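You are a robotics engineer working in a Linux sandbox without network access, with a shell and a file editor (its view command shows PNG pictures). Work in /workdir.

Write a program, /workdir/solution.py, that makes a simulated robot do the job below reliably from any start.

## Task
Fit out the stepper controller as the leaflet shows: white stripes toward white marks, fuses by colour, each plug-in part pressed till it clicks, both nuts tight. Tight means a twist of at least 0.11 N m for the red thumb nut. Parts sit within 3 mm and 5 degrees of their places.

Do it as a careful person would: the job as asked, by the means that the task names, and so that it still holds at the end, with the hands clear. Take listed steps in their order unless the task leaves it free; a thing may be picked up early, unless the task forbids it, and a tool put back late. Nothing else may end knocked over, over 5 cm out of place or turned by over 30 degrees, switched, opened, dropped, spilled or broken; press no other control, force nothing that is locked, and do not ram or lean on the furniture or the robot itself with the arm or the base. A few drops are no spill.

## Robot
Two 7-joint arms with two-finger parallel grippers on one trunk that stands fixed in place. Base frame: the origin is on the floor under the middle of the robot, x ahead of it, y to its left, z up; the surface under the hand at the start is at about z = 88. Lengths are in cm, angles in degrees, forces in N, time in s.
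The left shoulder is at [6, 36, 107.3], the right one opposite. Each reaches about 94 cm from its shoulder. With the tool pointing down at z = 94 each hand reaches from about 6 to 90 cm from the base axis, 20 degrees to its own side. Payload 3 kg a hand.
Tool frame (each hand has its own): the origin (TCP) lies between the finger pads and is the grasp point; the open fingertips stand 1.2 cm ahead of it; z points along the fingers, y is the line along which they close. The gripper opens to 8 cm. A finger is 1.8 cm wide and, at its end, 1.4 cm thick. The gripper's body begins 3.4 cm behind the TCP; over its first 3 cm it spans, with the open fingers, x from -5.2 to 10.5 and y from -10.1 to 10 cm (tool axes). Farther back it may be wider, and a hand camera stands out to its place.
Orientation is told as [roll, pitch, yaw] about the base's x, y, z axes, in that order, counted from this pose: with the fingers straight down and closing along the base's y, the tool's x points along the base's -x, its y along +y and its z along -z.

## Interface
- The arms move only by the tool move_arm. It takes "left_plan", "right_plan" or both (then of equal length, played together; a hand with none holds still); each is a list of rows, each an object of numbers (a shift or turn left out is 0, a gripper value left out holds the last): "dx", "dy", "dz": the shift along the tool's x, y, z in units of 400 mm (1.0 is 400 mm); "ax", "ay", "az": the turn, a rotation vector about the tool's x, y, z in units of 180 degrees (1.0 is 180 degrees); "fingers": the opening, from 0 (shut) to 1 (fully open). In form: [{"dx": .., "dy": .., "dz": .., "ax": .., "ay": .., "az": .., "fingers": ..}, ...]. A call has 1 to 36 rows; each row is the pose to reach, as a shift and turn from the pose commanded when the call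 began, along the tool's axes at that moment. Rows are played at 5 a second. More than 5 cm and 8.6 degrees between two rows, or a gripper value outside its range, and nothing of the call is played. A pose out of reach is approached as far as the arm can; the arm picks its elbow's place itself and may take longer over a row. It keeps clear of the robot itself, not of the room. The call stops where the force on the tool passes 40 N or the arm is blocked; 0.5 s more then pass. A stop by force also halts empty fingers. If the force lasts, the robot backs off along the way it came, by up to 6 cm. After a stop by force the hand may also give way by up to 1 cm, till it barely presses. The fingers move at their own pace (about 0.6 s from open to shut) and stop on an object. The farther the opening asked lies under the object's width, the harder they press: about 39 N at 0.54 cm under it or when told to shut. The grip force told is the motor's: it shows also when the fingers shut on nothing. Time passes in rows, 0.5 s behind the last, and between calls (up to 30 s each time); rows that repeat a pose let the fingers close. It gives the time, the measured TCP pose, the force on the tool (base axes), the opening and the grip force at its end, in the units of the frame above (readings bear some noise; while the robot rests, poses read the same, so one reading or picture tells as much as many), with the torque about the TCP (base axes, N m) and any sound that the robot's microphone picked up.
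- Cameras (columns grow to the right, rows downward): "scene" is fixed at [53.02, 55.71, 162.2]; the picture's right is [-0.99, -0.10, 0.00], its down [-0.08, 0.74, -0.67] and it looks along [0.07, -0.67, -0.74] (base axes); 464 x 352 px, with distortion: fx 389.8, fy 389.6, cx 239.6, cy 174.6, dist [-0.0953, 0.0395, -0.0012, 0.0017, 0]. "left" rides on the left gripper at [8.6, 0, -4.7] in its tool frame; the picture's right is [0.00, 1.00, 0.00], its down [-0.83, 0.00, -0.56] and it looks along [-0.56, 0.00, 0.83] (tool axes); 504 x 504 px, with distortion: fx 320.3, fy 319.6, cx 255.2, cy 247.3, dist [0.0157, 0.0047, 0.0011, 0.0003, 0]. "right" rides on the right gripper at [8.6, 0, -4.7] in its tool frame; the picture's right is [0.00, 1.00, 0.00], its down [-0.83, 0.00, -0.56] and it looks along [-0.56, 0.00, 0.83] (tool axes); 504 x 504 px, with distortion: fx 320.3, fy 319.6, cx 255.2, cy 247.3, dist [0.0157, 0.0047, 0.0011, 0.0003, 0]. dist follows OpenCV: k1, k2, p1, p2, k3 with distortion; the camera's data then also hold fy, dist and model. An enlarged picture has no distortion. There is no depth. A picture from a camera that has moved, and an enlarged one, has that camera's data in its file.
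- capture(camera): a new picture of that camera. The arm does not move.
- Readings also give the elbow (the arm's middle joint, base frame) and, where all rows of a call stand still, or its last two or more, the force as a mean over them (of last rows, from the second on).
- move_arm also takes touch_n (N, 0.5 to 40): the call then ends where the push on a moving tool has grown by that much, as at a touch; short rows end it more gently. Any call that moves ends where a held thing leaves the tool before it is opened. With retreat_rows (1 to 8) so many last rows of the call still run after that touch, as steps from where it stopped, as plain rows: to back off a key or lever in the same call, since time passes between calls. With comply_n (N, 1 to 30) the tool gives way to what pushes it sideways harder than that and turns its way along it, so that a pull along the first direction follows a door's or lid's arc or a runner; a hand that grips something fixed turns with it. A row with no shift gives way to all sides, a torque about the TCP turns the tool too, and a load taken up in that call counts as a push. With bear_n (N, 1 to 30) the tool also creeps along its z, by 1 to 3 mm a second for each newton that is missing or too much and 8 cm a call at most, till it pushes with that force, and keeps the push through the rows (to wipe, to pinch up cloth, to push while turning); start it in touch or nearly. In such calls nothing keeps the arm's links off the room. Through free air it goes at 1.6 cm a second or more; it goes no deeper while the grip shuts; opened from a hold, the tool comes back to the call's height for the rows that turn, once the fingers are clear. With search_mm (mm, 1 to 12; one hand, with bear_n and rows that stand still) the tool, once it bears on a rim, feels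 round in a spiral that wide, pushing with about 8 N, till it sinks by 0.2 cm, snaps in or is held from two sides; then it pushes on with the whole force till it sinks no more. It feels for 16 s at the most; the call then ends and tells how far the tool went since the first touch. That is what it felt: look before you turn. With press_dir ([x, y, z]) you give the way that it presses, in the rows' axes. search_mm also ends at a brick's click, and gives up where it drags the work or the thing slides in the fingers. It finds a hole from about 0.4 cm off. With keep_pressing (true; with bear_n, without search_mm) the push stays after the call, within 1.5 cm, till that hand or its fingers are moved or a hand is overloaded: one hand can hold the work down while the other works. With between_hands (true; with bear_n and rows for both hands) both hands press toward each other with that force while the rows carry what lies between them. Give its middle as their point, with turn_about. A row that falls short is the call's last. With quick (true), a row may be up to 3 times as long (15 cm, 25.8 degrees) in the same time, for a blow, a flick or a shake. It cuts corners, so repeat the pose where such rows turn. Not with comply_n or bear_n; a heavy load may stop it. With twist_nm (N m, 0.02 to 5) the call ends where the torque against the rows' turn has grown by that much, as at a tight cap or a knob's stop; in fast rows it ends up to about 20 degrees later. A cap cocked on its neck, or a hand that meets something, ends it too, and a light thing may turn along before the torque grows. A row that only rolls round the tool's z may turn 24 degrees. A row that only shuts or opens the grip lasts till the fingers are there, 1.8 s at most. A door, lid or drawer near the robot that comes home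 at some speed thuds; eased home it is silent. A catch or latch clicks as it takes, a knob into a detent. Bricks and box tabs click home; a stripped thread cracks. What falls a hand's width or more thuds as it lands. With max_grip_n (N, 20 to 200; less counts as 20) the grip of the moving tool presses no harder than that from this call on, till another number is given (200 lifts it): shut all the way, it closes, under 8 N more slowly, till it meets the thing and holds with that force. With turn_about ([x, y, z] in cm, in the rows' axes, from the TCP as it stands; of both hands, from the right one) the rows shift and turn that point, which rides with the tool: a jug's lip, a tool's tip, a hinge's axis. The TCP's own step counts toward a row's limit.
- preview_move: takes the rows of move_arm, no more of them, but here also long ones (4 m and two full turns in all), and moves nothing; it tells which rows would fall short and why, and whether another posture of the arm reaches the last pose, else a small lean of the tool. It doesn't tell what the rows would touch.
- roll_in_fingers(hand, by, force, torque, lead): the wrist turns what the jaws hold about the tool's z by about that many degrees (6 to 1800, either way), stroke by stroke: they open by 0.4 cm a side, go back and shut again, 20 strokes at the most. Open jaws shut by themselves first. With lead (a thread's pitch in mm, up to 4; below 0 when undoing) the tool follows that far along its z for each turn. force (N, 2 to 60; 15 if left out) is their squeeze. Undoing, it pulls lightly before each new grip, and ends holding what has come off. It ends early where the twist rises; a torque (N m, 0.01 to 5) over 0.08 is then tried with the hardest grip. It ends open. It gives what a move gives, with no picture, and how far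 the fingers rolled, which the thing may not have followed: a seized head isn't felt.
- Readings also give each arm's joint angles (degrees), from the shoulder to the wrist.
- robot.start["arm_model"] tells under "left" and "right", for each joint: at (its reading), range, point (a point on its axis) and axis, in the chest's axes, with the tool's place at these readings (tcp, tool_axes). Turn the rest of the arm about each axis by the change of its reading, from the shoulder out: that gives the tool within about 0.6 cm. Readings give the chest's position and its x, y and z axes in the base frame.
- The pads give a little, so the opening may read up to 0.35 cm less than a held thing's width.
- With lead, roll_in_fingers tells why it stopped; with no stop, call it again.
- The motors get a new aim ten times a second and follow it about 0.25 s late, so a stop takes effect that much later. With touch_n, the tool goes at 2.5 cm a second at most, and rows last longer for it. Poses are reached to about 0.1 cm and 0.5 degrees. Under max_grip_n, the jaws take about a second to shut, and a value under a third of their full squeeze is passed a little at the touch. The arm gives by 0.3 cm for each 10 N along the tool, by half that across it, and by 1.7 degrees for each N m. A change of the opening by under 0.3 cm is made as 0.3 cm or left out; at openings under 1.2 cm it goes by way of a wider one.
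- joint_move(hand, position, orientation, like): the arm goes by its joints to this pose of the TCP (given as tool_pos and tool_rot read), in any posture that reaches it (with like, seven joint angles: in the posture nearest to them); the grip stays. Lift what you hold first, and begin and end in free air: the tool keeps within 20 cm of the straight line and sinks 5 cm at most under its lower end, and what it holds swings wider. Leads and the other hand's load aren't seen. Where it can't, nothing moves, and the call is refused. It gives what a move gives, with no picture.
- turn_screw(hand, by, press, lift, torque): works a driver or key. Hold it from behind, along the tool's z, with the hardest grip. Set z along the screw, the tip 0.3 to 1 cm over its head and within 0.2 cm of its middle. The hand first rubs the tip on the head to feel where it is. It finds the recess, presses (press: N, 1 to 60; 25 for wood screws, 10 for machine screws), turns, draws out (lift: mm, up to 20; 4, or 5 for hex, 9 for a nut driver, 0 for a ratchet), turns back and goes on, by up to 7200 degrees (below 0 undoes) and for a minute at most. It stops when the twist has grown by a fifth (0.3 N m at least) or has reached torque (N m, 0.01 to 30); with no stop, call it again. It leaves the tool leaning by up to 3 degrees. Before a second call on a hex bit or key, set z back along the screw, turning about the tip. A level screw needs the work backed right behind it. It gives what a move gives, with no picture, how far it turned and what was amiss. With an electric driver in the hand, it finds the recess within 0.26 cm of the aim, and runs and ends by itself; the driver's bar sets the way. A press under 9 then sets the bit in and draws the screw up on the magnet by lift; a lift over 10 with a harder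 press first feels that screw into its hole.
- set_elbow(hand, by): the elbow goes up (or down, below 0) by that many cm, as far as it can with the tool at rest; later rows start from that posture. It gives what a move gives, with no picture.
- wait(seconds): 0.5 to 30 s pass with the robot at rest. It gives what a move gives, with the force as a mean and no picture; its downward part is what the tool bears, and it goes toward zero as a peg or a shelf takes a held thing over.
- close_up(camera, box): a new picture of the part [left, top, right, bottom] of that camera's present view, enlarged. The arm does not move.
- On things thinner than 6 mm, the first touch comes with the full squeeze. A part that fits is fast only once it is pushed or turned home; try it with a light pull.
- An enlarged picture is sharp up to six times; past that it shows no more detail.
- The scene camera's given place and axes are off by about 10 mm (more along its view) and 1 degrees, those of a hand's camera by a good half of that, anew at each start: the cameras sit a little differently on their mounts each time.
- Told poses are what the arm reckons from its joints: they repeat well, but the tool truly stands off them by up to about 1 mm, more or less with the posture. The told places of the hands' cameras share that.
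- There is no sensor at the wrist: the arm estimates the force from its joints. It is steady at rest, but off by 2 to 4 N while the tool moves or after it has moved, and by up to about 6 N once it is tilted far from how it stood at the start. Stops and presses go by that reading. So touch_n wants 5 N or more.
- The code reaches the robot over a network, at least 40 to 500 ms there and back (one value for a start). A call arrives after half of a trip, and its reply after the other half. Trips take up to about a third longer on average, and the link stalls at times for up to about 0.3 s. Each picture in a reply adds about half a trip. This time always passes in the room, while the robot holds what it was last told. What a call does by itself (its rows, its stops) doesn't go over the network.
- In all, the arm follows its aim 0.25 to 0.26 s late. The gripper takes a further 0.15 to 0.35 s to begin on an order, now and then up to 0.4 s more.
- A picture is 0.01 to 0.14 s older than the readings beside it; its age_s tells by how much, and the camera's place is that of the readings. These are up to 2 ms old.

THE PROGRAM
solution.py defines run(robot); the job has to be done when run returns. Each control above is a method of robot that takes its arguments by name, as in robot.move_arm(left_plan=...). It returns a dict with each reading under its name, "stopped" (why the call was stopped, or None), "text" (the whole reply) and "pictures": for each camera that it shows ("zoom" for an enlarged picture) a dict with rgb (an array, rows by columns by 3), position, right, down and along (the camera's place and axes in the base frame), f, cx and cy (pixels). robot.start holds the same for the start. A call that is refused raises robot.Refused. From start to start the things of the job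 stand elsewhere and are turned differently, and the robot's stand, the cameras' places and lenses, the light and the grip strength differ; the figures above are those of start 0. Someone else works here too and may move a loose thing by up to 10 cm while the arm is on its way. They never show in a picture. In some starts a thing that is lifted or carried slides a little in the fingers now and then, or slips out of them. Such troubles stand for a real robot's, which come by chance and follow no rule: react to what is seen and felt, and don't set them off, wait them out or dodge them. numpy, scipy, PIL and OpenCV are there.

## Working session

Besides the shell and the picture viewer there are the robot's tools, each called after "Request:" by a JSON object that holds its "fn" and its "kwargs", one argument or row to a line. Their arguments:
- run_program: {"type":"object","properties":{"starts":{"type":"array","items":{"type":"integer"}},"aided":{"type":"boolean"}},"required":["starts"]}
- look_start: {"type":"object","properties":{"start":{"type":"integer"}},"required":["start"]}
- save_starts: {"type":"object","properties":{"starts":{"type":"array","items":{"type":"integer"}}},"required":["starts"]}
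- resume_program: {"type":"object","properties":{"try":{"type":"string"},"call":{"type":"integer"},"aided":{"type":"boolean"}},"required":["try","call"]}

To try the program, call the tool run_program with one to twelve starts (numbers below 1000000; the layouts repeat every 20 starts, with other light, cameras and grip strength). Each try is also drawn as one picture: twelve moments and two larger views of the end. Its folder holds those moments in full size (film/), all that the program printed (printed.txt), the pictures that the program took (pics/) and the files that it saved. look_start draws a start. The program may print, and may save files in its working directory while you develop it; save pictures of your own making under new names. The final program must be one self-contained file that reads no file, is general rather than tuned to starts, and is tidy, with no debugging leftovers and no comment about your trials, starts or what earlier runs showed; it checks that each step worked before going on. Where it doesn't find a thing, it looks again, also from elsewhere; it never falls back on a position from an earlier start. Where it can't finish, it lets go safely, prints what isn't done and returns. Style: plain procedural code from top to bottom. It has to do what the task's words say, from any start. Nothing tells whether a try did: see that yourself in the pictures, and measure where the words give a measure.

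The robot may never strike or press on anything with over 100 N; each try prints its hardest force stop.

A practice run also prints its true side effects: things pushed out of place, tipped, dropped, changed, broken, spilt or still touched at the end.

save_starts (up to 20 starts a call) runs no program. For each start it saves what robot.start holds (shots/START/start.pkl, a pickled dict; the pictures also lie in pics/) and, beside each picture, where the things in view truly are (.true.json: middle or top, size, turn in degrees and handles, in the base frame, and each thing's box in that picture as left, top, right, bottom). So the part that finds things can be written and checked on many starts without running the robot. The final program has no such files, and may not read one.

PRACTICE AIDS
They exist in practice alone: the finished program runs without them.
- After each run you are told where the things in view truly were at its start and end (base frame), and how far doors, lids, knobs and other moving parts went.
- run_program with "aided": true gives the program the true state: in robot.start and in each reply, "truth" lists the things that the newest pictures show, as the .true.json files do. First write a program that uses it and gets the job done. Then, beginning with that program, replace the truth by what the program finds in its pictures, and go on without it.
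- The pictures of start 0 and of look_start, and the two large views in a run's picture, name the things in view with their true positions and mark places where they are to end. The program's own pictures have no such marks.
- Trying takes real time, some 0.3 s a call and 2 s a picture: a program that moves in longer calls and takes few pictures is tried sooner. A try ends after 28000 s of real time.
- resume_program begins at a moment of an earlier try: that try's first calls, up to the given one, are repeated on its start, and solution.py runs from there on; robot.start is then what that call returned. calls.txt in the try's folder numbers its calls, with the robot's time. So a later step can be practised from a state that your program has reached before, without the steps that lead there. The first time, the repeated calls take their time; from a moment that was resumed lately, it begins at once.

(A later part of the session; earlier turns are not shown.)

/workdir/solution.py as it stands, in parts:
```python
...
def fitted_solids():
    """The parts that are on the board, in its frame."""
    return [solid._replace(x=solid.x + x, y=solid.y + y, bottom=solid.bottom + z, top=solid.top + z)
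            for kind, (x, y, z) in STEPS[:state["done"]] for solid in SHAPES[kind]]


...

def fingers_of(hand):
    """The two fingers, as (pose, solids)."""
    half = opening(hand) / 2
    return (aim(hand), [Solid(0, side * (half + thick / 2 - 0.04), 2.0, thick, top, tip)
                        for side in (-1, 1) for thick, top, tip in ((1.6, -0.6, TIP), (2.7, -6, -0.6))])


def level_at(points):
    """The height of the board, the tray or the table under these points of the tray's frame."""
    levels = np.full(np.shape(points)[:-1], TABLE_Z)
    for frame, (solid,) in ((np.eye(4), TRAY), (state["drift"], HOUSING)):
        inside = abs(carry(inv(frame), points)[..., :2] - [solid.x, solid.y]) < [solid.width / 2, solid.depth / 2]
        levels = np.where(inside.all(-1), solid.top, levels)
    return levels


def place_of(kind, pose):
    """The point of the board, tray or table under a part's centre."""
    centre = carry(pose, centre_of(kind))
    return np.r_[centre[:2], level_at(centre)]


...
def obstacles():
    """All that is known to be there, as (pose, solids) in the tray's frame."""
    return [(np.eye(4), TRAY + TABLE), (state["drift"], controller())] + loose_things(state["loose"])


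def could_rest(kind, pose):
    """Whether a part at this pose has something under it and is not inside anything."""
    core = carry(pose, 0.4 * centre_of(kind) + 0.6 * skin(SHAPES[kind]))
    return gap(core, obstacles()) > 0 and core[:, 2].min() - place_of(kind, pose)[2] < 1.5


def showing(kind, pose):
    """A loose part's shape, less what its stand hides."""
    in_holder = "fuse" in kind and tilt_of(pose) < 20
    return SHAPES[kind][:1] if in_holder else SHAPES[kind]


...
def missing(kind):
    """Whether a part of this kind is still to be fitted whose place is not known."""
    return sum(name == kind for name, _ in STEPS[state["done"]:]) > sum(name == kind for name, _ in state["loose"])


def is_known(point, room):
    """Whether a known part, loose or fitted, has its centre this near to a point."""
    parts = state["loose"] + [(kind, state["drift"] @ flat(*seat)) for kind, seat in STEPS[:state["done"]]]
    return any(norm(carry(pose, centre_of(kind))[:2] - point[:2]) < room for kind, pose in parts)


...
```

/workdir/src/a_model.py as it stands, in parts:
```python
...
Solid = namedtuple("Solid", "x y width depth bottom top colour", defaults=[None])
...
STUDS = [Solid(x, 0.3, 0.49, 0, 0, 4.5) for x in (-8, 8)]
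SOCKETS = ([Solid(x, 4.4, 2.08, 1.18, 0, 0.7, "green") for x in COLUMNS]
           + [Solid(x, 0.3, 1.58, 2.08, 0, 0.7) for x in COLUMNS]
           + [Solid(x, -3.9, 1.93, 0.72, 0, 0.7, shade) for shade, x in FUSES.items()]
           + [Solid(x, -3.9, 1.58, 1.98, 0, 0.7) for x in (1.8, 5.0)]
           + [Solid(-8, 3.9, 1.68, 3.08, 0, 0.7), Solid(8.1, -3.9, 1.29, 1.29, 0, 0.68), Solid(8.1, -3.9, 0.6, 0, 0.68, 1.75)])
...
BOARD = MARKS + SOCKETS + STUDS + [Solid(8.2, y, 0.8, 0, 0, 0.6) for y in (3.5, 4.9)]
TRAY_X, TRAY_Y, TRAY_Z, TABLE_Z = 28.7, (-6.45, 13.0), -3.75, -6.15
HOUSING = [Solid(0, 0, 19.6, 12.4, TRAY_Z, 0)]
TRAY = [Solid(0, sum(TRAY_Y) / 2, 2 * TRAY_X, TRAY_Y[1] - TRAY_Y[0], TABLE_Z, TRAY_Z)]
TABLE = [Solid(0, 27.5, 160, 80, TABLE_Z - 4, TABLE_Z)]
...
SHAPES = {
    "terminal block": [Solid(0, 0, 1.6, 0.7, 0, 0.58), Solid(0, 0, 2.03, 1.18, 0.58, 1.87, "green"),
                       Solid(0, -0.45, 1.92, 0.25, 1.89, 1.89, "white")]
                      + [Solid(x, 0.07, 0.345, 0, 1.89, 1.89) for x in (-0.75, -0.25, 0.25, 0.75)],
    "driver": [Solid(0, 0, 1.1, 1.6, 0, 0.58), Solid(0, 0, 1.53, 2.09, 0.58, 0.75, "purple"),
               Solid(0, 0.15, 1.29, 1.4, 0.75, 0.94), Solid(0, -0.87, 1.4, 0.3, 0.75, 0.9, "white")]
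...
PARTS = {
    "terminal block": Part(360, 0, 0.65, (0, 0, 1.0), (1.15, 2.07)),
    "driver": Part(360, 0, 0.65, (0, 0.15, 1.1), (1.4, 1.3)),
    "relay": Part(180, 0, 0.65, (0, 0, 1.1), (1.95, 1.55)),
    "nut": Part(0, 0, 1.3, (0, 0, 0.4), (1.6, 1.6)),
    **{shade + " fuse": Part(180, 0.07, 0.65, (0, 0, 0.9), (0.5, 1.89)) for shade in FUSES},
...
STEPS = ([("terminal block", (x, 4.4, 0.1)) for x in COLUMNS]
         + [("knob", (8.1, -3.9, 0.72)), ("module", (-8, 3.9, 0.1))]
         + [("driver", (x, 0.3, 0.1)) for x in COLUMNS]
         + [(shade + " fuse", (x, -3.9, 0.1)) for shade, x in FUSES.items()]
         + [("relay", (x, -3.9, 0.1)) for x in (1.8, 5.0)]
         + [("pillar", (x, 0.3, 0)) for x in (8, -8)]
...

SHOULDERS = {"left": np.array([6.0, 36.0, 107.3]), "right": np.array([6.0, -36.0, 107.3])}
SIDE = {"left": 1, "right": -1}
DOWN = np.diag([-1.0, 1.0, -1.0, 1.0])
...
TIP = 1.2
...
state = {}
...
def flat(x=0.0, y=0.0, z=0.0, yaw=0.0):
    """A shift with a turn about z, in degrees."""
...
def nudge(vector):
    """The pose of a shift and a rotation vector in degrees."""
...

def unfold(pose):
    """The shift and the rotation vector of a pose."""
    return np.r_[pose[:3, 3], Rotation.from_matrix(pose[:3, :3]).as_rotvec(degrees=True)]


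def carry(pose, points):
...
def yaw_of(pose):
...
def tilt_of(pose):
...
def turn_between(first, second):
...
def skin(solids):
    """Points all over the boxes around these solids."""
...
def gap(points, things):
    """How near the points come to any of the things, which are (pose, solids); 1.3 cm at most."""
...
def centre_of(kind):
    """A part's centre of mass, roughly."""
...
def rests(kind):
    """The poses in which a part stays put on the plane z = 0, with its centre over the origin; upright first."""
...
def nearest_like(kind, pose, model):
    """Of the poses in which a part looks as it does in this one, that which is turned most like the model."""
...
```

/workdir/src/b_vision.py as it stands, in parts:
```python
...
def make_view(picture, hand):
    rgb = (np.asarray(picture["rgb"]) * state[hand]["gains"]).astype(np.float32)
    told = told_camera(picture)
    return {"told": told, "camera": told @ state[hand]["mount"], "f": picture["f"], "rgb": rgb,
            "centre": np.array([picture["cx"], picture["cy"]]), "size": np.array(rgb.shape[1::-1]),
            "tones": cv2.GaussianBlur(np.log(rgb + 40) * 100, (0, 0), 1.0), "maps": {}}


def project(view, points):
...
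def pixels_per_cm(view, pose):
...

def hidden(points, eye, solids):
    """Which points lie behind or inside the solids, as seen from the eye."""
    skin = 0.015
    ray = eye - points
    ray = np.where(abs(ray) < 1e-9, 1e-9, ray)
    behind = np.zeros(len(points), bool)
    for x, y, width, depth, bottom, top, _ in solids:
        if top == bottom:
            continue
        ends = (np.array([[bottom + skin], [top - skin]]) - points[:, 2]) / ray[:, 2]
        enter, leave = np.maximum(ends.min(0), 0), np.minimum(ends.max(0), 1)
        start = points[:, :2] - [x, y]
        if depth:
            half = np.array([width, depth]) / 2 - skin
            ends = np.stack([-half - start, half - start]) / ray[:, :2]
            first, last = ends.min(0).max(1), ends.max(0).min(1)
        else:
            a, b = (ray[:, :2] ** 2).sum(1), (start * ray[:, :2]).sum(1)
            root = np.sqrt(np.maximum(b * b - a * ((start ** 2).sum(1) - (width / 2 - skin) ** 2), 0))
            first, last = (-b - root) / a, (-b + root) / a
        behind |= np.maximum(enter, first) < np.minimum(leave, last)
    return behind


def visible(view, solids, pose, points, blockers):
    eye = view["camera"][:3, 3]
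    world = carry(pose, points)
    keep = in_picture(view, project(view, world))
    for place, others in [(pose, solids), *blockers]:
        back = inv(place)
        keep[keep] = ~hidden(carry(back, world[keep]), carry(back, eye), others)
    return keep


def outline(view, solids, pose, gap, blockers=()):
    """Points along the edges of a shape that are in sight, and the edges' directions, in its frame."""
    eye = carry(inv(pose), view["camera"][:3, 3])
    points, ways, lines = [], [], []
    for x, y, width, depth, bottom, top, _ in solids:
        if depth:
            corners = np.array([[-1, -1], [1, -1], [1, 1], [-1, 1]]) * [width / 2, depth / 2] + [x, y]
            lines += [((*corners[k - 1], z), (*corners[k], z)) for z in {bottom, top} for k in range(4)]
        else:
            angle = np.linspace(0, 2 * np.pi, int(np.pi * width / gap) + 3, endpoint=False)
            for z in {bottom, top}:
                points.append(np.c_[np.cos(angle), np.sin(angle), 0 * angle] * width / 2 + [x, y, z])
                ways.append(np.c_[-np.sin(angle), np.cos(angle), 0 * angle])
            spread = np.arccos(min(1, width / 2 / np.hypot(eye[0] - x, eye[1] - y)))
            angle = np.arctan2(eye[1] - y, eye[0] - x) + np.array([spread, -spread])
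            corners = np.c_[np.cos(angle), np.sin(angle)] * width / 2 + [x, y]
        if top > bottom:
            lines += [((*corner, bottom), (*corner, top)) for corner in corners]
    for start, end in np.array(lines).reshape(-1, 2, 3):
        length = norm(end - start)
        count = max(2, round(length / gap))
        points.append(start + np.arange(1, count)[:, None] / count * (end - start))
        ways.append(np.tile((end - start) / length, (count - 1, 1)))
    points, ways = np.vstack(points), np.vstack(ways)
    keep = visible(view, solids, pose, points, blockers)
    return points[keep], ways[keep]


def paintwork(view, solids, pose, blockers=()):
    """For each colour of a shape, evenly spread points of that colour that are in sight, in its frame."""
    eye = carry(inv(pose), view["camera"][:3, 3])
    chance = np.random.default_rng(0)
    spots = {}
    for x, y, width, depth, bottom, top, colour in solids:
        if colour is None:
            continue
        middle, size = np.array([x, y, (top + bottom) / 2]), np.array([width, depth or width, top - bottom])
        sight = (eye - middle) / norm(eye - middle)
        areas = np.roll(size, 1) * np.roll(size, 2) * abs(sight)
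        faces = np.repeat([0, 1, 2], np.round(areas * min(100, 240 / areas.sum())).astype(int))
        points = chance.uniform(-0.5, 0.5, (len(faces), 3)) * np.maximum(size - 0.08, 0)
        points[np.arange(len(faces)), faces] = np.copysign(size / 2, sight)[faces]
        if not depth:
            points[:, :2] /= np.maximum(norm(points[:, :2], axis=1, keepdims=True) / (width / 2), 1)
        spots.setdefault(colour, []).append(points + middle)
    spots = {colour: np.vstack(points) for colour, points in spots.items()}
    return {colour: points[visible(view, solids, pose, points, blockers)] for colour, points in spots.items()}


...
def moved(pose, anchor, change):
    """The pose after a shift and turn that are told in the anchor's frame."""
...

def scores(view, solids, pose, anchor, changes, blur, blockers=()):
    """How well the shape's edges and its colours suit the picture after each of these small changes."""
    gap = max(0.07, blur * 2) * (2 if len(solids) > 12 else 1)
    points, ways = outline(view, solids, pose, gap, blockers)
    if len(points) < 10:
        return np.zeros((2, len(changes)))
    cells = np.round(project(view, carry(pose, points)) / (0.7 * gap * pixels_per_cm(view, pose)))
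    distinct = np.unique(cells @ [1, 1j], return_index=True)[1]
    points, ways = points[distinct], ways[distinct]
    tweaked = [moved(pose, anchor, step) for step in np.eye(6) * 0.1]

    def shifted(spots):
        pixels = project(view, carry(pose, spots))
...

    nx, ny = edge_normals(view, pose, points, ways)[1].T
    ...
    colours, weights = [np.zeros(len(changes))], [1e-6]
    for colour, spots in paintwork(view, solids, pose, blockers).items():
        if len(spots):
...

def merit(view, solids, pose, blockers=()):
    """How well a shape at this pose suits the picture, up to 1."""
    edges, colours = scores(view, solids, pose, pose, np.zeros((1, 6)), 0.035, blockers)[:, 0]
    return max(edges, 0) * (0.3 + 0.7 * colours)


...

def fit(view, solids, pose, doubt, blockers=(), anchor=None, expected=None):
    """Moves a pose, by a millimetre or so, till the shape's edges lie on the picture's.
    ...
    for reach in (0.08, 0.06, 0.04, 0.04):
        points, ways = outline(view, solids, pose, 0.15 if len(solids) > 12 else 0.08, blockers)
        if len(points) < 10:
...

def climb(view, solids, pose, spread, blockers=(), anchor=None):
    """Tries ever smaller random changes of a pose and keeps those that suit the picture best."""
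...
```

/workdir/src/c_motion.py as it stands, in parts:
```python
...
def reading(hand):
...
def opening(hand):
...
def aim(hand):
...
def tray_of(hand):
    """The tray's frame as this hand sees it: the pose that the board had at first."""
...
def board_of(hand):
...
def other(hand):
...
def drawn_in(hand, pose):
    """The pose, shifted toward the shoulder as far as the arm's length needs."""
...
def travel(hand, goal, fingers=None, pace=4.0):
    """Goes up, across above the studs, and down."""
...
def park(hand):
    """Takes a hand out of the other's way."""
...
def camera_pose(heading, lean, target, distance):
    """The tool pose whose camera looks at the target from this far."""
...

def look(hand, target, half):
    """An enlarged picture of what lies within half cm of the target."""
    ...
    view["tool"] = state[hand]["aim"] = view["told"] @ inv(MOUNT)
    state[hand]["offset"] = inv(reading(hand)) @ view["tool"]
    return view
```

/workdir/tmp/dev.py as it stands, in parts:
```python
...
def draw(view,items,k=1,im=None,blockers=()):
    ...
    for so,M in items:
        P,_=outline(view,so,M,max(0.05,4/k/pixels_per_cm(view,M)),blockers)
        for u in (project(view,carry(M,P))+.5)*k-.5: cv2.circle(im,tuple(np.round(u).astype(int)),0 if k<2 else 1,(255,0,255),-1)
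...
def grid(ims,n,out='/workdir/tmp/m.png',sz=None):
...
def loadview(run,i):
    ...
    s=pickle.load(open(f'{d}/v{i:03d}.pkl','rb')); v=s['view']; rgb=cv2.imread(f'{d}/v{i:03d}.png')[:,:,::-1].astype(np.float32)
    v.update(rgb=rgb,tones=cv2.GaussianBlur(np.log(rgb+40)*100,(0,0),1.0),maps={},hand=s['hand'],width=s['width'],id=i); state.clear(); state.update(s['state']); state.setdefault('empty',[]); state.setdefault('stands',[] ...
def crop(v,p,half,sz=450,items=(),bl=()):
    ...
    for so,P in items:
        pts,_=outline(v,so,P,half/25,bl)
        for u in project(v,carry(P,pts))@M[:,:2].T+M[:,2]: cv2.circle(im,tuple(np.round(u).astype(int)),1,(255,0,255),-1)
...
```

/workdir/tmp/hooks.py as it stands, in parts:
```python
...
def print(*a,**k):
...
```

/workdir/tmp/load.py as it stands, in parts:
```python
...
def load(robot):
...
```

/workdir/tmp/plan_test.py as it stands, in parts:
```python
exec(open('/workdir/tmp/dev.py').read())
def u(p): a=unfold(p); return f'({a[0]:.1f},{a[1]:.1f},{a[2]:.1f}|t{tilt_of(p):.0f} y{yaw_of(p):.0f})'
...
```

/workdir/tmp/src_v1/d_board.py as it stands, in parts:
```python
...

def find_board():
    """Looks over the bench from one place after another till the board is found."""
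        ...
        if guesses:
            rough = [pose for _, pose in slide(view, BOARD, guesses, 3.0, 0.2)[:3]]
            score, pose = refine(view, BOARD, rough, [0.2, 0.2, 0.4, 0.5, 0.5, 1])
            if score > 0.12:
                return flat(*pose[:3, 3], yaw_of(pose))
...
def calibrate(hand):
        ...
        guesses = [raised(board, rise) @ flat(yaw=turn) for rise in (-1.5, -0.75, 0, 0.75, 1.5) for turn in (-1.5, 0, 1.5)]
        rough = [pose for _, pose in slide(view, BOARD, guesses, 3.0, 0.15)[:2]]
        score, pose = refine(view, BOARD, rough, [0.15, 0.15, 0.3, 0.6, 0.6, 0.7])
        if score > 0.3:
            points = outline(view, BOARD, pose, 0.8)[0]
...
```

```bash
cd /workdir; cp -r src tmp/src_v2
python3 - <<'E'
import re
p='src/b_vision.py'; s=open(p).read()
def rep(a,b,n=1):
    global s
    assert s.count(a)>=1,a
    s=s.replace(a,b)
rep('''"tones": cv2.GaussianBlur(np.log(rgb + 40) * 100, (0, 0), 1.0), "maps": {}}
''','''"tones": cv2.GaussianBlur(np.log(rgb + 40) * 100, (0, 0), 1.0), "maps": {}, "blockers": []}


def screened(view, *things):
    """The view with the fingers and these things, each (pose, solids), standing in the way."""
    return {**view, "blockers": [view["fingers"], *things]}
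''')
rep('def visible(view, solids, pose, points, blockers):','def visible(view, solids, pose, points):')
rep('[(pose, solids), *blockers]','[(pose, solids), *view["blockers"]]')
rep('def outline(view, solids, pose, gap, blockers=()):','def outline(view, solids, pose, step):')
rep('np.pi * width / gap','np.pi * width / step'); rep('round(length / gap)','round(length / step)')
rep('visible(view, solids, pose, points, blockers)','visible(view, solids, pose, points)')
rep('def paintwork(view, solids, pose, blockers=()):','def paintwork(view, solids, pose):')
rep('def scores(view, solids, pose, anchor, changes, blur, blockers=()):','def scores(view, solids, pose, anchor, changes, blur):')
rep('''    gap = max(0.07, blur * 2) * (2 if len(solids) > 12 else 1)
    points, ways = outline(view, solids, pose, gap, blockers)''','''    step = max(0.07, blur * 2) * (2 if len(solids) > 12 else 1)
    points, ways = outline(view, solids, pose, step)''')
rep('(0.7 * gap * pixels_per_cm','(0.7 * step * pixels_per_cm')
rep('''    tweaked = [moved(pose, anchor, step) for step in np.eye(6) * 0.1]
''','''    tweaked = anchor @ TWEAKS @ inv(anchor) @ pose
''')
rep('paintwork(view, solids, pose, blockers)','paintwork(view, solids, pose)')
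rep('''def merit(view, solids, pose, blockers=()):
    """How well a shape at this pose suits the picture, up to 1."""
    edges, colours = scores(view, solids, pose, pose, np.zeros((1, 6)), 0.035, blockers)[:, 0]
    return max(edges, 0) * (0.3 + 0.7 * colours)
''','''def merit(view, solids, pose):
    """How well a shape at this pose suits the picture, up to 1."""
    edges, colours = scores(view, solids, pose, pose, np.zeros((1, 6)), 0.035)[:, 0]
    return max(edges, 0) * (0.3 + 0.7 * colours)


def evidence(views, solids, pose):
    """The mean merit over these pictures, in which a shape counts for less where much of it is hidden."""
    shares = [len(outline(view, solids, pose, 0.15)[0]) / (len(outline({**view, "blockers": []}, solids, pose, 0.15)[0]) + 1)
              for view in views]
    return np.dot(shares, [merit(view, solids, pose) for view in views]) / max(sum(shares), 0.6 * len(views))
''')
rep('def fit(view, solids, pose, doubt, blockers=(), anchor=None, expected=None):','def fit(view, solids, pose, doubt, anchor=None, expected=None):')
rep('0.15 if len(solids) > 12 else 0.08, blockers)','0.15 if len(solids) > 12 else 0.08)')
s=s[:s.index('def climb(')]+'''def best_change(views, solids, pose, anchor, changes, blur):
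    """Tries a pose with each of the changes, and gives (score, pose) for that which suits the pictures best."""
    score = sum([1, 0.5] @ scores(view, solids, pose, anchor, changes, blur) for view in views)
    return score.max(), moved(pose, anchor, changes[score.argmax()])


def climb(views, solids, pose, spread, anchor=None):
    """Tries ever smaller random changes of a pose and keeps those that suit the pictures best."""
    chance = np.random.default_rng(1)
    for blur, share in ((0.08, 1.0), (0.06, 0.6), (0.04, 0.35), (0.03, 0.15)):
        changes = np.r_[np.zeros((1, 6)), chance.normal(size=(1200, 6)) * spread * share]
        pose = best_change(views, solids, pose, flat(*pose[:3, 3]) if anchor is None else anchor, changes, blur)[1]
    return pose


def shifts(span, step, rises=(0,)):
    """Changes that cover a level square, at each of these heights."""
    line = np.arange(-span, span + step / 2, step)
    return np.array([(x, y, z, 0, 0, 0) for x in line for y in line for z in rises])


def slide(views, solids, guesses, span, step, rises=(0,)):
    """Slides each guess around and gives (score, pose) where they suit best, best first."""
    changes = shifts(span, step, rises)
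    return best_first(best_change(views, solids, guess, flat(*guess[:3, 3]), changes, 0.8 * step) for guess in guesses)


def refine(view, solids, pose, spread):
    return fit(view, solids, climb([view], solids, pose, spread), 2 * np.array(spread))


def best_first(found):
    return sorted(found, key=lambda item: -item[0])


'''
open(p,'w').write(s)

p='src/a_model.py'; s=open(p).read()
rep('''def unfold(pose):''','''TWEAKS = np.array([nudge(change) for change in np.eye(6) * 0.1])


def unfold(pose):''')
rep('''HOUSING = [''','''HOLDER = [Solid(0, 0, 1.93, 0.72, 0, 0.63)]
HOUSING = [''')
open(p,'w').write(s)

p='src/c_motion.py'; s=open(p).read()
rep('''def look(hand, target, half):''','''def fingers_of(hand):
    """The two fingers, as (pose, solids)."""
    half = opening(hand) / 2
    return (aim(hand), [Solid(0, side * (half + thick / 2 - 0.04), 2.0, thick, top, tip)
                        for side in (-1, 1) for thick, top, tip in ((1.6, -0.6, TIP), (2.7, -6, -0.6))])


def look(hand, target, half):''')
rep('''    state[hand]["offset"] = inv(reading(hand)) @ view["tool"]
''','''    view["fingers"] = fingers_of(hand)
    state[hand]["offset"] = inv(reading(hand)) @ view["tool"]
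''')
open(p,'w').write(s)

p='src/d_board.py'; s=open(p).read()
rep('''def find_board():''','''def match_board(view, guesses, step, spread):
    """The best pose for the board near these guesses, as (merit, pose)."""
    poses = [refine(view, BOARD, pose, spread) for _, pose in slide([view], BOARD, guesses, 3.0, step)[:3]]
    return best_first((merit(view, BOARD, pose), pose) for pose in poses)[0]


def find_board():''')
rep('''            rough = [pose for _, pose in slide(view, BOARD, guesses, 3.0, 0.2)[:3]]
            score, pose = refine(view, BOARD, rough, [0.2, 0.2, 0.4, 0.5, 0.5, 1])
''','''            score, pose = match_board(view, guesses, 0.2, [0.2, 0.2, 0.4, 0.5, 0.5, 1])
''')
rep('''        rough = [pose for _, pose in slide(view, BOARD, guesses, 3.0, 0.15)[:2]]
        score, pose = refine(view, BOARD, rough, [0.15, 0.15, 0.3, 0.6, 0.6, 0.7])
''','''        score, pose = match_board(view, guesses, 0.15, [0.15, 0.15, 0.3, 0.6, 0.6, 0.7])
''')
open(p,'w').write(s)
E
cat > src/e_search.py <<'E'
# ---------------------------------------------------------------- finding the loose parts

def fitted_solids():
    """The parts that are on the board, in its frame."""
    return [solid._replace(x=solid.x + x, y=solid.y + y, bottom=solid.bottom + z, top=solid.top + z)
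            for kind, (x, y, z) in STEPS[:state["done"]] for solid in SHAPES[kind]]


def controller():
    return HOUSING + SOCKETS + STUDS + fitted_solids()


def level_at(points):
    """The height of the board, the tray or the table under these points of the tray's frame."""
    levels = np.full(np.shape(points)[:-1], TABLE_Z)
    for frame, (solid,) in ((np.eye(4), TRAY), (state["drift"], HOUSING)):
        inside = abs(carry(inv(frame), points)[..., :2] - [solid.x, solid.y]) < [solid.width / 2, solid.depth / 2]
        levels = np.where(inside.all(-1), solid.top, levels)
    return levels


def place_of(kind, pose):
    """The point of the board, tray or table under a part's centre."""
    centre = carry(pose, centre_of(kind))
    return np.r_[centre[:2], level_at(centre)]


def loose_things(parts):
    return [(pose, SHAPES[kind]) for kind, pose in parts]


def obstacles():
    """All that is known to be there, as (pose, solids) in the tray's frame."""
    return [(np.eye(4), TRAY + TABLE), (state["drift"], controller())] + loose_things(state["loose"])


def could_rest(kind, pose):
    """Whether a part at this pose has something under it and is not inside anything."""
    points = skin(SHAPES[kind])
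    core = 0.5 * (centre_of(kind) + points)
    return gap(carry(pose, core), obstacles()) > 0 and gap(carry(pose, points), obstacles()) < 1.0


def showing(kind, pose):
    """A loose part's shape, less what its stand hides."""
    in_holder = "fuse" in kind and tilt_of(pose) < 20
    return SHAPES[kind][:1] if in_holder else SHAPES[kind]


def span_of(kind):
    """Half the width of a picture that shows a part with some room around it."""
    return 10 if kind == "bridge" else 3


def turned(kind, rest, step=15):
    """A pose at all the turns about the vertical that look different."""
    whole = 360 if 20 < tilt_of(rest) < 160 else PARTS[kind].period
    return [flat(yaw=turn) @ rest for turn in range(0, whole or 1, 3 if kind == "bridge" else step)]


def attitudes(kind):
    """Poses of a part any way up, with its centre at the origin."""
    return [pose for tilt in range(0, 1 if kind == "bridge" else 181, 30)
            for turn in range(0, PARTS[kind].period if tilt % 180 and PARTS[kind].period else 1, 30)
            for pose in turned(kind, nudge([0, 0, 0, 0, tilt, 0]) @ flat(yaw=turn) @ flat(*-centre_of(kind)), 20)]


def different(kind, rough, count):
    """The poses of the best few (score, pose) that differ from each other in their attitude."""
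    kept = []
    for _, pose in best_first(rough):
        if len(kept) < count and all(abs(tilt_of(pose) - tilt_of(known)) > 10
                                     or turn_between(nearest_like(kind, pose, known), known) > 40 for known in kept):
            kept.append(pose)
    return kept


def likeliest(views, hand, kind, poses):
    """The pose that the pictures bear out best, as (evidence, pose in the tray's frame); in doubt an upright one."""
    back = inv(tray_of(hand))
    found = [(evidence(views, showing(kind, pose), pose) * could_rest(kind, back @ pose), back @ pose) for pose in poses]
    return max(found, key=lambda item: item[0] * (1 if tilt_of(item[1]) < 20 else 0.85))


def match(view, hand, kind, place):
    """The best pose for a part that rests flat near this place, as (evidence, pose in the tray's frame)."""
    anchor, poses = tray_of(hand) @ flat(*place), []
    rough = [item for rest in rests(kind)
             for item in slide([view], showing(kind, rest), [anchor @ pose for pose in turned(kind, rest)], 0.9, 0.1)]
    view = screened(view, (board_of(hand), controller()))
    for pose in different(kind, rough, 5):
        turn = 1.5 if kind == "bridge" else 4 if PARTS[kind].period else 0
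        spread = [0.08, 0.08, 0.003, 0, 0, turn] if tilt_of(pose) < 20 else [0.08, 0.08, 0.02, 1.5, 1.5, 4]
        poses.append(refine(view, showing(kind, pose), pose, spread))
    return likeliest([view], hand, kind, poses)


def match_freely(views, hand, kind, place):
    """As match, from several pictures, for a part that may also lean or lie on something."""
    anchor, poses = tray_of(hand) @ flat(*place), []
    rough = slide(views, SHAPES[kind], [anchor @ pose for pose in attitudes(kind)], 1.25, 0.25, np.arange(0.3, 3, 0.3))
    views = [screened(view, (board_of(hand), controller())) for view in views]
    for pose in different(kind, rough, 10):
        for share in (1, 0.6, 0.3):
            spread = share * np.repeat([0.15, 3 if kind == "bridge" else 9], 3)
            pose = climb(views, showing(kind, pose), pose, spread, flat(*carry(pose, centre_of(kind))))
        poses.append(pose)
    return likeliest(views, hand, kind, poses)


def missing(kind):
    """Whether a part of this kind is still to be fitted whose place is not known."""
    return sum(name == kind for name, _ in STEPS[state["done"]:]) > sum(name == kind for name, _ in state["loose"])


def is_known(point, room):
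    """Whether a known part, loose or fitted, has its centre this near to a point."""
    parts = state["loose"] + [(kind, state["drift"] @ flat(*seat)) for kind, seat in STEPS[:state["done"]]]
    return any(norm(carry(pose, centre_of(kind))[:2] - point[:2]) < room for kind, pose in parts)


def sightings(view, hand, kind, middle, anyhow):
    """What may be parts of this kind around the middle of a picture, as (evidence, pose), likeliest first.

    They are taken to stand on the tray, or with anyhow to lie any way up on the board, the tray or the table.
    """
    changes = shifts(9.9 if kind == "bridge" else 5.25, 0.15)
    places = changes[:, :3] + [*middle, 0]
    levels, found = level_at(places), []
    for level in set(levels) & ({0, TRAY_Z, TABLE_Z} if anyhow else {TRAY_Z}):
        anchor, best = tray_of(hand) @ flat(*middle, level), np.zeros(len(places))
        for rest in rests(kind)[:None if anyhow else 1]:
            for pose in turned(kind, rest):
                edges, colours = scores(view, showing(kind, pose), anchor @ pose, anchor, changes, 0.12)
                best = np.maximum(best, edges * (0.3 + 0.7 * colours) * (levels == level))
        peaks = (best == maximum_filter(best.reshape(round(len(best) ** 0.5), -1), 17).ravel()) & (best > 0.25)
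        found += [(best[k], np.r_[places[k, :2], level]) for k in np.flatnonzero(peaks)]
    new = [place for _, place in best_first(found) if not is_known(place, 1.2) and not is_empty(place)]
    return best_first(match(view, hand, kind, place) for place in new[:4])


def is_empty(place):
    return any(norm(place - empty) < 1.0 for empty in state["empty"])


def hover(place, heading):
    """Takes the nearer hand's camera over a place, as far as that is over the tray, and tells which hand it is."""
    hand = "left" if carry(tray_of("left"), [*place[:2], 0])[1] > 0 else "right"
    tray = tray_of(hand)
    park(other(hand))
    middle = carry(tray, [*np.clip(place[:2], -np.array([24, 4]), [24, 4]), TRAY_Z + 1])
    travel(hand, drawn_in(hand, camera_pose(yaw_of(tray) + 90 - heading * SIDE[hand], (0, 8), middle, 25)), 8)
    return hand


def look_at(hand, place, half):
    return look(hand, carry(tray_of(hand), [*place[:2], level_at(np.r_[place[:2], 0]) + 1]), half)


def survey():
    """Notes the parts that stand on the tray."""
    for station in STATIONS:
        hand = hover(station, 0)
        small = [kind for kind in PARTS if kind != "bridge"]
        for tile, kinds, half in [(station, ["bridge"], 14)] + [(tile, small, 7) for tile in station + NEAR_TILES]:
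            view = look_at(hand, tile, half) if any(map(missing, kinds)) else None
            for kind in filter(missing, kinds):
                for score, pose in sightings(view, hand, kind, tile, False):
                    if score > 0.33 and tilt_of(pose) < 20 and missing(kind) and could_rest(kind, pose):
                        state["loose"].append((kind, pose))


def inspect(kind, place):
    """Looks at a place from three sides and notes the part that lies there. Tells whether there is one."""
    views = []
    for heading in (0, 70, -45):
        hand = hover(place, heading)
        views.append(look_at(hand, place, span_of(kind)))
    score, pose = match_freely(views, hand, kind, place)
    if score < 0.36:
        state["empty"].append(place)
        return False
    state["loose"].append((kind, pose))
    return True


def search(kind, last):
    """Looks for a part where it was last, then over the tray and the table around it, from several sides."""
    stations = sorted(STATIONS, key=lambda station: norm(station - last))
    stops = [(last, 0, np.zeros((1, 2)))]
    stops += [(station, heading, tiles) for heading, tiles in ((0, NEAR_TILES), (70, WIDE_TILES), (-40, WIDE_TILES))
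              for station in stations]
    for station, heading, tiles in stops:
        hand, found = hover(station, heading), []
        for tile in sorted(station + tiles, key=lambda tile: norm(tile - last)):
            if all(score < 0.55 for score, _ in found):
                found += sightings(look_at(hand, tile, span_of(kind) + 4), hand, kind, tile, True)
        for score, pose in best_first(found)[:3]:
            if score > 0.25 and not is_empty(place_of(kind, pose)) and inspect(kind, place_of(kind, pose)):
                return


E
python3 - <<'E'
p='/workdir/src/a_model.py'; s=open(p).read()
s=s.replace('''SHOULDERS = {''','''# The places from which the tray is looked over, and the middles of the pictures that are taken around each.
STATIONS = np.array([(0, 3.3), (19.3, 3.3), (-19.3, 3.3)])
NEAR_TILES = np.array([(x, y) for x in (-4.8, 4.8) for y in (-4.8, 4.8)])
WIDE_TILES = np.array([(x, y) for x in (-9.6, 0, 9.6) for y in (-11.5, -1.9, 7.7)])
LANES = (-3.9, 4.4)

SHOULDERS = {''')
open(p,'w').write(s)
p='/workdir/tmp/dev.py'; s=open(p).read()
s=s.replace("state['reply']={s['hand']+'_gripper_width':s['width']}; return v","state['reply']={s['hand']+'_gripper_width':s['width']}; v['blockers']=[]; v['fingers']=fingers_of(s['hand']); return v")
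s=s.replace("P,_=outline(view,so,M,max(0.05,4/k/pixels_per_cm(view,M)),blockers)","P,_=outline({**view,'blockers':list(blockers)},so,M,max(0.05,4/k/pixels_per_cm(view,M)))").replace("outline(v,so,P,half/25,bl)","outline({**v,'blockers':list(bl)},so,P,half/25)")
open(p,'w').write(s)
E
cat > tmp/q.py <<'E'
exec(open('/workdir/tmp/dev.py').read())
import re
def U(p): u=unfold(p); return f'({u[0]:.2f},{u[1]:.2f},{u[2]:.2f}|{u[3]:.0f},{u[4]:.0f},{u[5]:.0f})t{tilt_of(p):.0f}'
for run,ids in (('022_start60',(61,71,72)),('022_start67',(45,46,47,48))):
    for i in ids:
        v=loadview(run,i); print(run,i,v['hand'],U(inv(tray_of(v['hand']))@v['tool']@DOWN))
E
python3 tmp/q.py; python3 tmp/blk.py 900 022_start60 | grep -A12 "^== relay" | cut -c1-200
```

```text
022_start60 61 right (-0.01,0.15,13.87|-6,6,90)t8
022_start60 71 right (3.09,2.21,13.79|-11,2,159)t8
022_start60 72 right (3.09,2.22,13.80|-11,2,159)t8
022_start67 45 left (-16.02,1.57,2.08|0,-0,0)t0
022_start67 46 left (-15.56,1.65,2.36|-1,-17,-1)t17
022_start67 47 right (-14.77,1.57,2.77|0,0,40)t0
022_start67 48 left (-15.87,1.65,2.05|0,-0,-0)t0
== relay [ 1.8 -3.9] call 251 t=1474
  plan right g 2 w1.95 from (13.4,0.0,-3.7|0,0,-0) L5 to (1.7,-4.0,0.1|0,0,0) L5
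  [v058] m relay 0.85 (13.4,-0.0,-3.7|-0,0,0)
  DROP relay 0.78 [ 4.42 -3.18  5.18] []
  Trying again: the right hand did not get the relay to where it was sent
  ..[v075] m relay 0.39 (-5.8,-12.9,-5.3|-76,74,68)t98
  plan right g 2 w1.95 from (18.0,0.0,-3.7|-0,0,0) L0 to (1.7,-4.0,0.1|0,0,0) L0
  [v076] m relay 0.86 (18.0,0.0,-3.7|0,0,-0)
  [v077] held 0.63 0.77  board 0.49 (-0.0,-0.1,0.0|0,0,0)..!
== relay [ 5.  -3.9] call 296 t=1739
  plan left g 0 w2.20 from (-5.8,-12.9,-5.3|-76,74,68)t98 L0 to (-23.1,-2.5,-3.0|0,90,0)t90 L8
  [v078] Trying again: the relay is not where it was seen
  m relay 0.34 (-8.8,-11.4,-4.0|125,-120,8)t172
  plan left g 0 w2.17 from (-8.8,-11.4,-4.0|125,-120,8)t172 L0 to (-15.0,-2.5,-1.6|0,180,0)t180 L8
  [v096] Trying again: the relay is not where it was seen
  m relay 0.34 (-29.7,9.3,-6.1|0,0,91)
  plan left g 1 w1.55 from (-29.7,9.3,-6.1|0,0,91) L0 to (-25.5,9.5,-3.7|0,0,180) L0
  Trying again: the relay is not where it was seen
  ..[v161] m relay 0.34 (29.5,3.6,-6.1|0,0,-1)
  m relay 0.37 (29.5,-0.1,-6.1|0,-0,0)
  m relay 0.35 (29.5,1.6,-6.1|0,0,0)
  plan right g 2 w1.95 from (29.5,-0.1,-6.1|0,-0,0) L0 to (4.9,-4.0,0.1|0,0,0) L0
```

```bash
cd /workdir; sed -i 's/for y in (-11.5, -1.9, 7.7)\])/for y in (-9.6, 0, 9.6)])/' src/a_model.py
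cat >> tmp/dev.py <<'E'
def U(p): u=unfold(p); return f'({u[0]:.2f},{u[1]:.2f},{u[2]:.2f}|{u[3]:.0f},{u[4]:.0f},{u[5]:.0f})t{tilt_of(p):.0f}'
def C(kind,p): c=carry(p,centre_of(kind)); return f'c({c[0]:.2f},{c[1]:.2f},{c[2]:.2f}) up({p[2,0]:.2f},{p[2,1]:.2f},{p[2,2]:.2f})'
def covering(run,lo,hi,place):
    """best view per heading (same hand as the first) that shows the place"""
    d=glob.glob(f'/workdir/runs/{run}*')[0]; best={}
    for i in range(lo,hi+1):
        s=pickle.load(open(f'{d}/v{i:03d}.pkl','rb')); v=s['view']; T=s['state'][s['hand']]['tray']
        px=project(v,carry(T,np.add(place,[0,0,1]))); off=abs(px-v['size']/2).max()
        key=(s['hand'],round(yaw_of(v['tool'])/20))
        if off<200 and (key not in best or off<best[key][0]): best[key]=(off,i)
    return sorted((k,i) for k,(o,i) in best.items())
E
cat > tmp/q.py <<'E'
exec(open('/workdir/tmp/dev.py').read())
ims=[]
def test(run,ids,kind,place):
    vs=[loadview(run,i) for i in ids[::-1]][::-1]; h=vs[0]['hand']; t=time.time()
    for v in vs:
        if v['hand']!=h: v['camera']=tray_of(h)@inv(tray_of(v['hand']))@v['camera']; v['fingers']=(tray_of(h)@inv(tray_of(v['hand']))@v['fingers'][0],v['fingers'][1])
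    place=np.r_[place,level_at(np.r_[place,0])]
    state['loose']=[(k,p) for k,p in state['loose'] if norm(carry(p,centre_of(k))[:2]-place[:2])>1]
    sc,p=match_freely(vs,h,kind,place); print(run,ids,kind,f'{sc:.2f}',C(kind,p),f'{time.time()-t:.0f}s',flush=True)
    for v in vs[:3]: ims.append(crop(v,carry(tray_of(h)@p,centre_of(kind)),2.2,250,[(SHAPES[kind],tray_of(h)@p)]))
if __name__=='__main__':
    print(covering('022_start60',59,75,[3.5,-3.5,0]))
    test('022_start60',(61,71),'relay',[3.5,-3.0])
    test('022_start67',(45,46,47),'driver',[-15,1.6])
    print(covering('022_start60',59,160,[-5.8,-12,-6]),covering('022_start60',59,160,[29.5,0,-6]),covering('022_start67',92,146,[-6.6,-2.6,0]),covering('022_start66',60,140,[14,-6.3,-3.75]))
    grid(ims,5)
E
rm -f tmp/m.png; python3 tmp/q.py
```

```text
[(('right', 0), 61), (('right', 3), 72)]
022_start60 (61, 71) relay 0.68 c(4.80,-1.79,1.32) up(-0.00,0.73,0.68) 21s
022_start67 (45, 46, 47) driver 0.52 c(-14.89,1.66,-2.73) up(0.00,0.90,0.44) 91sTraceback (most recent call last):
  File "/workdir/tmp/q.py", line 15, in <module>
    print(covering('022_start60',59,160,[-5.8,-12,-6]),covering('022_start60',59,160,[29.5,0,-6]),covering('022_start67',92,146,[-6.6,-2.6,0]),covering('022_start66',60,140,[14,-6.3,-3.75]))
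                                                                                                                                               ~~~~~~~~^^^^^^^^^^^^^^^^^^^^^^^^^^^^^^^^^^^^^^
  File "<string>", line 32, in covering
FileNotFoundError: [Errno 2] No such file or directory: '/workdir/runs/022_start66/v115.pkl'
```

View /workdir/tmp/m.png

```text
The path /workdir/tmp/m.png does not exist. Please provide a valid path.
```

```bash
cd /workdir; sed -i "s/        s=pickle.load(open(f'{d}\/v{i:03d}.pkl','rb')); v=s\['view'\]; T=/        if not os.path.exists(f'{d}\/v{i:03d}.pkl'): continue\n&/" tmp/dev.py
cat > tmp/q2.py <<'E'
exec(open('/workdir/tmp/dev.py').read())
import cProfile,pstats
v=loadview('022_start67',45); h=v['hand']; a=tray_of(h)@flat(-15,1.6,-3.75)
cProfile.run("slide([v],SHAPES['driver'],[a@p for p in attitudes('driver')[:300]],1.25,.25,np.arange(.3,3,.3))",'/tmp/prof')
pstats.Stats('/tmp/prof').sort_stats('cumtime').print_stats(22)
E
python3 tmp/q2.py | cut -c1-150 | tail -30
```

```text
         1605850 function calls (1604650 primitive calls) in 7.262 seconds

   Ordered by: cumulative time
   List reduced from 184 to 22 due to restriction <22>

   ncalls  tottime  percall  cumtime  percall filename:lineno(function)
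        1    0.000    0.000    7.262    7.262 {built-in method builtins.exec}
        1    0.001    0.001    7.261    7.261 <string>:1(<module>)
        1    0.000    0.000    7.231    7.231 /workdir/src/b_vision.py:272(slide)
        1    0.000    0.000    7.230    7.230 /workdir/src/b_vision.py:282(best_first)
        1    0.001    0.001    7.230    7.230 {built-in method builtins.sorted}
      301    0.006    0.000    7.230    0.024 /workdir/src/b_vision.py:275(<genexpr>)
      300    0.004    0.000    7.208    0.024 /workdir/src/b_vision.py:251(best_change)
      300    0.004    0.000    7.135    0.024 {built-in method builtins.sum}
      600    0.012    0.000    7.130    0.012 /workdir/src/b_vision.py:253(<genexpr>)
      300    0.234    0.001    7.118    0.024 /workdir/src/b_vision.py:168(scores)
      300    1.125    0.004    2.954    0.010 /workdir/src/b_vision.py:75(outline)
      900    0.045    0.000    1.398    0.002 /workdir/src/b_vision.py:65(visible)
      898    0.011    0.000    1.194    0.001 /workdir/src/b_vision.py:36(sample)
      300    0.129    0.000    1.190    0.004 /workdir/src/b_vision.py:103(paintwork)
      898    1.142    0.001    1.142    0.001 {remap}
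      900    0.532    0.001    1.088    0.001 /workdir/src/b_vision.py:41(hidden)
      898    0.217    0.000    0.892    0.001 /workdir/src/b_vision.py:179(shifted)
     8086    0.159    0.000    0.555    0.000 /workdir/src/b_vision.py:23(project)
    52402    0.478    0.000    0.478    0.000 {method 'reduce' of 'numpy.ufunc' objects}
```

```bash
cd /workdir; python3 - <<'E'
p='src/b_vision.py'; s=open(p).read()
a=s.index('def hidden('); b=s.index('def visible(')
s=s[:a]+'''def hidden(points, eye, solids):
    """Which points lie behind or inside the solids, as seen from the eye."""
    x, y, width, depth, bottom, top = np.array([solid[:6] for solid in solids]).T[..., None]
    halves = np.array([width, np.where(depth, depth, width), top - bottom]) / 2 - 0.015
    start = points.T[:, None] - [x, y, (top + bottom) / 2]
    ray = (eye - points).T[:, None] + 1e-9
    middle, half = -start / ray, halves / abs(ray)
    enter, leave = (middle - half).max(0), (middle + half).min(0)
    a, b = ray[0] ** 2 + ray[1] ** 2, start[0] * ray[0] + start[1] * ray[1]
    root = np.sqrt(np.maximum(b * b - a * (start[0] ** 2 + start[1] ** 2 - halves[0] ** 2), 0))
    enter = np.where(depth, enter, np.maximum(enter, (-b - root) / a))
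    leave = np.where(depth, leave, np.minimum(leave, (-b + root) / a))
    return (np.maximum(enter, 0) < np.minimum(leave, 1)).any(0)


'''+s[b:]
a=s.index('def outline('); b=s.index('def paintwork(')
s=s[:a]+'''def along_line(start, end, step):
    """Rows of a point on a line and the line's direction."""
    way = np.subtract(end, start)
    count = max(2, round(norm(way) / step))
    return np.c_[start + np.arange(1, count)[:, None] / count * way, np.tile(way / norm(way), (count - 1, 1))]


@lru_cache(None)
def edges_of(solids, step):
    """Rows of a point and a direction, along the boxes' edges and round the cylinders' ends."""
    rows = []
    for x, y, width, depth, bottom, top, _ in solids:
        if depth:
            corners = np.array([[-1, -1], [1, -1], [1, 1], [-1, 1]]) * [width / 2, depth / 2] + [x, y]
            rows += [along_line((*corners[k - 1], z), (*corners[k], z), step) for z in {bottom, top} for k in range(4)]
            rows += [along_line((*corner, bottom), (*corner, top), step) for corner in corners if top > bottom]
        else:
            angle = np.linspace(0, 2 * np.pi, int(np.pi * width / step) + 3, endpoint=False)
            cos, sin, none = np.cos(angle), np.sin(angle), 0 * angle
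            rows += [np.c_[x + cos * width / 2, y + sin * width / 2, none + z, -sin, cos, none] for z in {bottom, top}]
    return np.vstack(rows)


def outline(view, solids, pose, step):
    """Points along the edges of a shape that are in sight, and the edges' directions, in its frame."""
    eye = carry(inv(pose), view["camera"][:3, 3])
    rows = [edges_of(tuple(solids), step)]
    for x, y, width, depth, bottom, top, _ in solids:
        if top > bottom and not depth:
            spread = np.arccos(min(1, width / 2 / np.hypot(eye[0] - x, eye[1] - y)))
            angle = np.arctan2(eye[1] - y, eye[0] - x) + np.array([spread, -spread])
            sides = np.c_[np.cos(angle), np.sin(angle)] * width / 2 + [x, y]
            rows += [along_line((*side, bottom), (*side, top), step) for side in sides]
    rows = np.vstack(rows)
    rows = rows[visible(view, solids, pose, rows[:, :3])]
    return rows[:, :3], rows[:, 3:]


'''+s[b:]
open(p,'w').write(s)
E
python3 tmp/q2.py | cut -c1-150 | head -22 | tail -20; rm -f tmp/m.png; python3 tmp/q.py
```

```text
         457465 function calls (456265 primitive calls) in 4.271 seconds

   Ordered by: cumulative time
   List reduced from 190 to 22 due to restriction <22>

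   ncalls  tottime  percall  cumtime  percall filename:lineno(function)
        1    0.000    0.000    4.271    4.271 {built-in method builtins.exec}
        1    0.001    0.001    4.271    4.271 <string>:1(<module>)
        1    0.000    0.000    4.213    4.213 /workdir/src/b_vision.py:273(slide)
        1    0.000    0.000    4.212    4.212 /workdir/src/b_vision.py:283(best_first)
        1    0.001    0.001    4.212    4.212 {built-in method builtins.sorted}
      301    0.006    0.000    4.211    0.014 /workdir/src/b_vision.py:276(<genexpr>)
      300    0.004    0.000    4.189    0.014 /workdir/src/b_vision.py:252(best_change)
      300    0.004    0.000    4.120    0.014 {built-in method builtins.sum}
      600    0.011    0.000    4.115    0.007 /workdir/src/b_vision.py:254(<genexpr>)
      300    0.214    0.001    4.105    0.014 /workdir/src/b_vision.py:169(scores)
      898    0.010    0.000    1.259    0.001 /workdir/src/b_vision.py:36(sample)
      898    1.212    0.001    1.212    0.001 {remap}
      898    0.194    0.000    0.903    0.001 /workdir/src/b_vision.py:180(shifted)
      300    0.130    0.000    0.716    0.002 /workdir/src/b_vision.py:104(paintwork)
[(('right', 0), 61), (('right', 3), 72)]
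022_start60 (61, 71) relay 0.68 c(4.80,-1.79,1.32) up(-0.00,0.73,0.68) 14s
022_start67 (45, 46, 47) driver 0.52 c(-14.89,1.66,-2.73) up(0.00,0.90,0.44) 51s
[(('left', -4), 144), (('left', 0), 78), (('right', 3), 110), (('right', 4), 77)] [(('right', 0), 107)] [(('left', -5), 93), (('right', -2), 146), (('right', 0), 98), (('right', 3), 119)] [(('left', -5), 92), (('right', 0), 69), (('right', 4), 74), (('right', 5), 79), (('right', 6), 82)]
```

View /workdir/tmp/m.png

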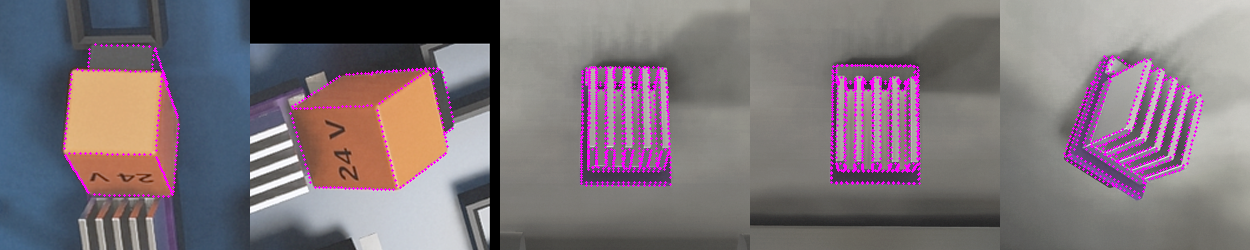

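```bash
cd /workdir; cat > tmp/q3.py <<'E'
__name__='x'
exec(open('/workdir/tmp/q.py').read())
L=[('022_start60',(78,144,110),'relay',[-5.8,-12]),('022_start60',(107,),'relay',[29.5,0]),('022_start67',(98,119,146),'red fuse',[-6.6,-2.6]),
('022_start66',(69,74,82),'pillar',[14,-6.3]),('022_start67',(36,),'terminal block',[2.6,6.2]),('022_start65',(31,),'terminal block',[-4.3,2.9]),('022_start65',(56,),'knob',[-2,-7]),('022_start65',(41,),'knob',[-4.2,-5.4])]
for a in L[int(sys.argv[1])::2]: test(*a)
grid(ims,6,f'/workdir/tmp/m{sys.argv[1]}.png')
E
rm -f tmp/m0.png tmp/m1.png tmp/m.png; export OMP_NUM_THREADS=1; python3 tmp/q3.py 0 & python3 tmp/q3.py 1; wait; python3 -c "
import cv2,numpy as np
cv2.imwrite('/workdir/tmp/m.png',np.vstack([cv2.imread(f'/workdir/tmp/m{i}.png') for i in (0,1)]))"
```

```text
022_start60 (107,) relay 0.33 c(30.69,1.23,-4.18) up(-0.38,0.34,0.86) 7s
022_start66 (69, 74, 82) pillar 0.13 c(12.89,-7.10,-3.10) up(-0.56,0.18,-0.81) 15s
022_start60 (78, 144, 110) relay 0.16 c(-4.78,-10.84,-3.93) up(-0.40,0.01,0.92) 26s
022_start65 (31,) terminal block 0.60 c(-4.32,2.70,0.75) up(-1.00,0.01,-0.01) 13s
022_start65 (41,) knob 0.33 c(-4.24,-5.74,0.70) up(-0.99,0.11,-0.03) 4s
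022_start67 (98, 119, 146) red fuse 0.74 c(-7.89,-2.59,0.60) up(0.36,0.93,0.02) 18s
022_start67 (36,) terminal block 0.00 c(2.10,6.70,-3.45) up(0.75,-0.43,-0.50) 10s
022_start65 (56,) knob 0.38 c(-2.86,-6.81,-3.25) up(-0.96,0.09,-0.28) 3s
```

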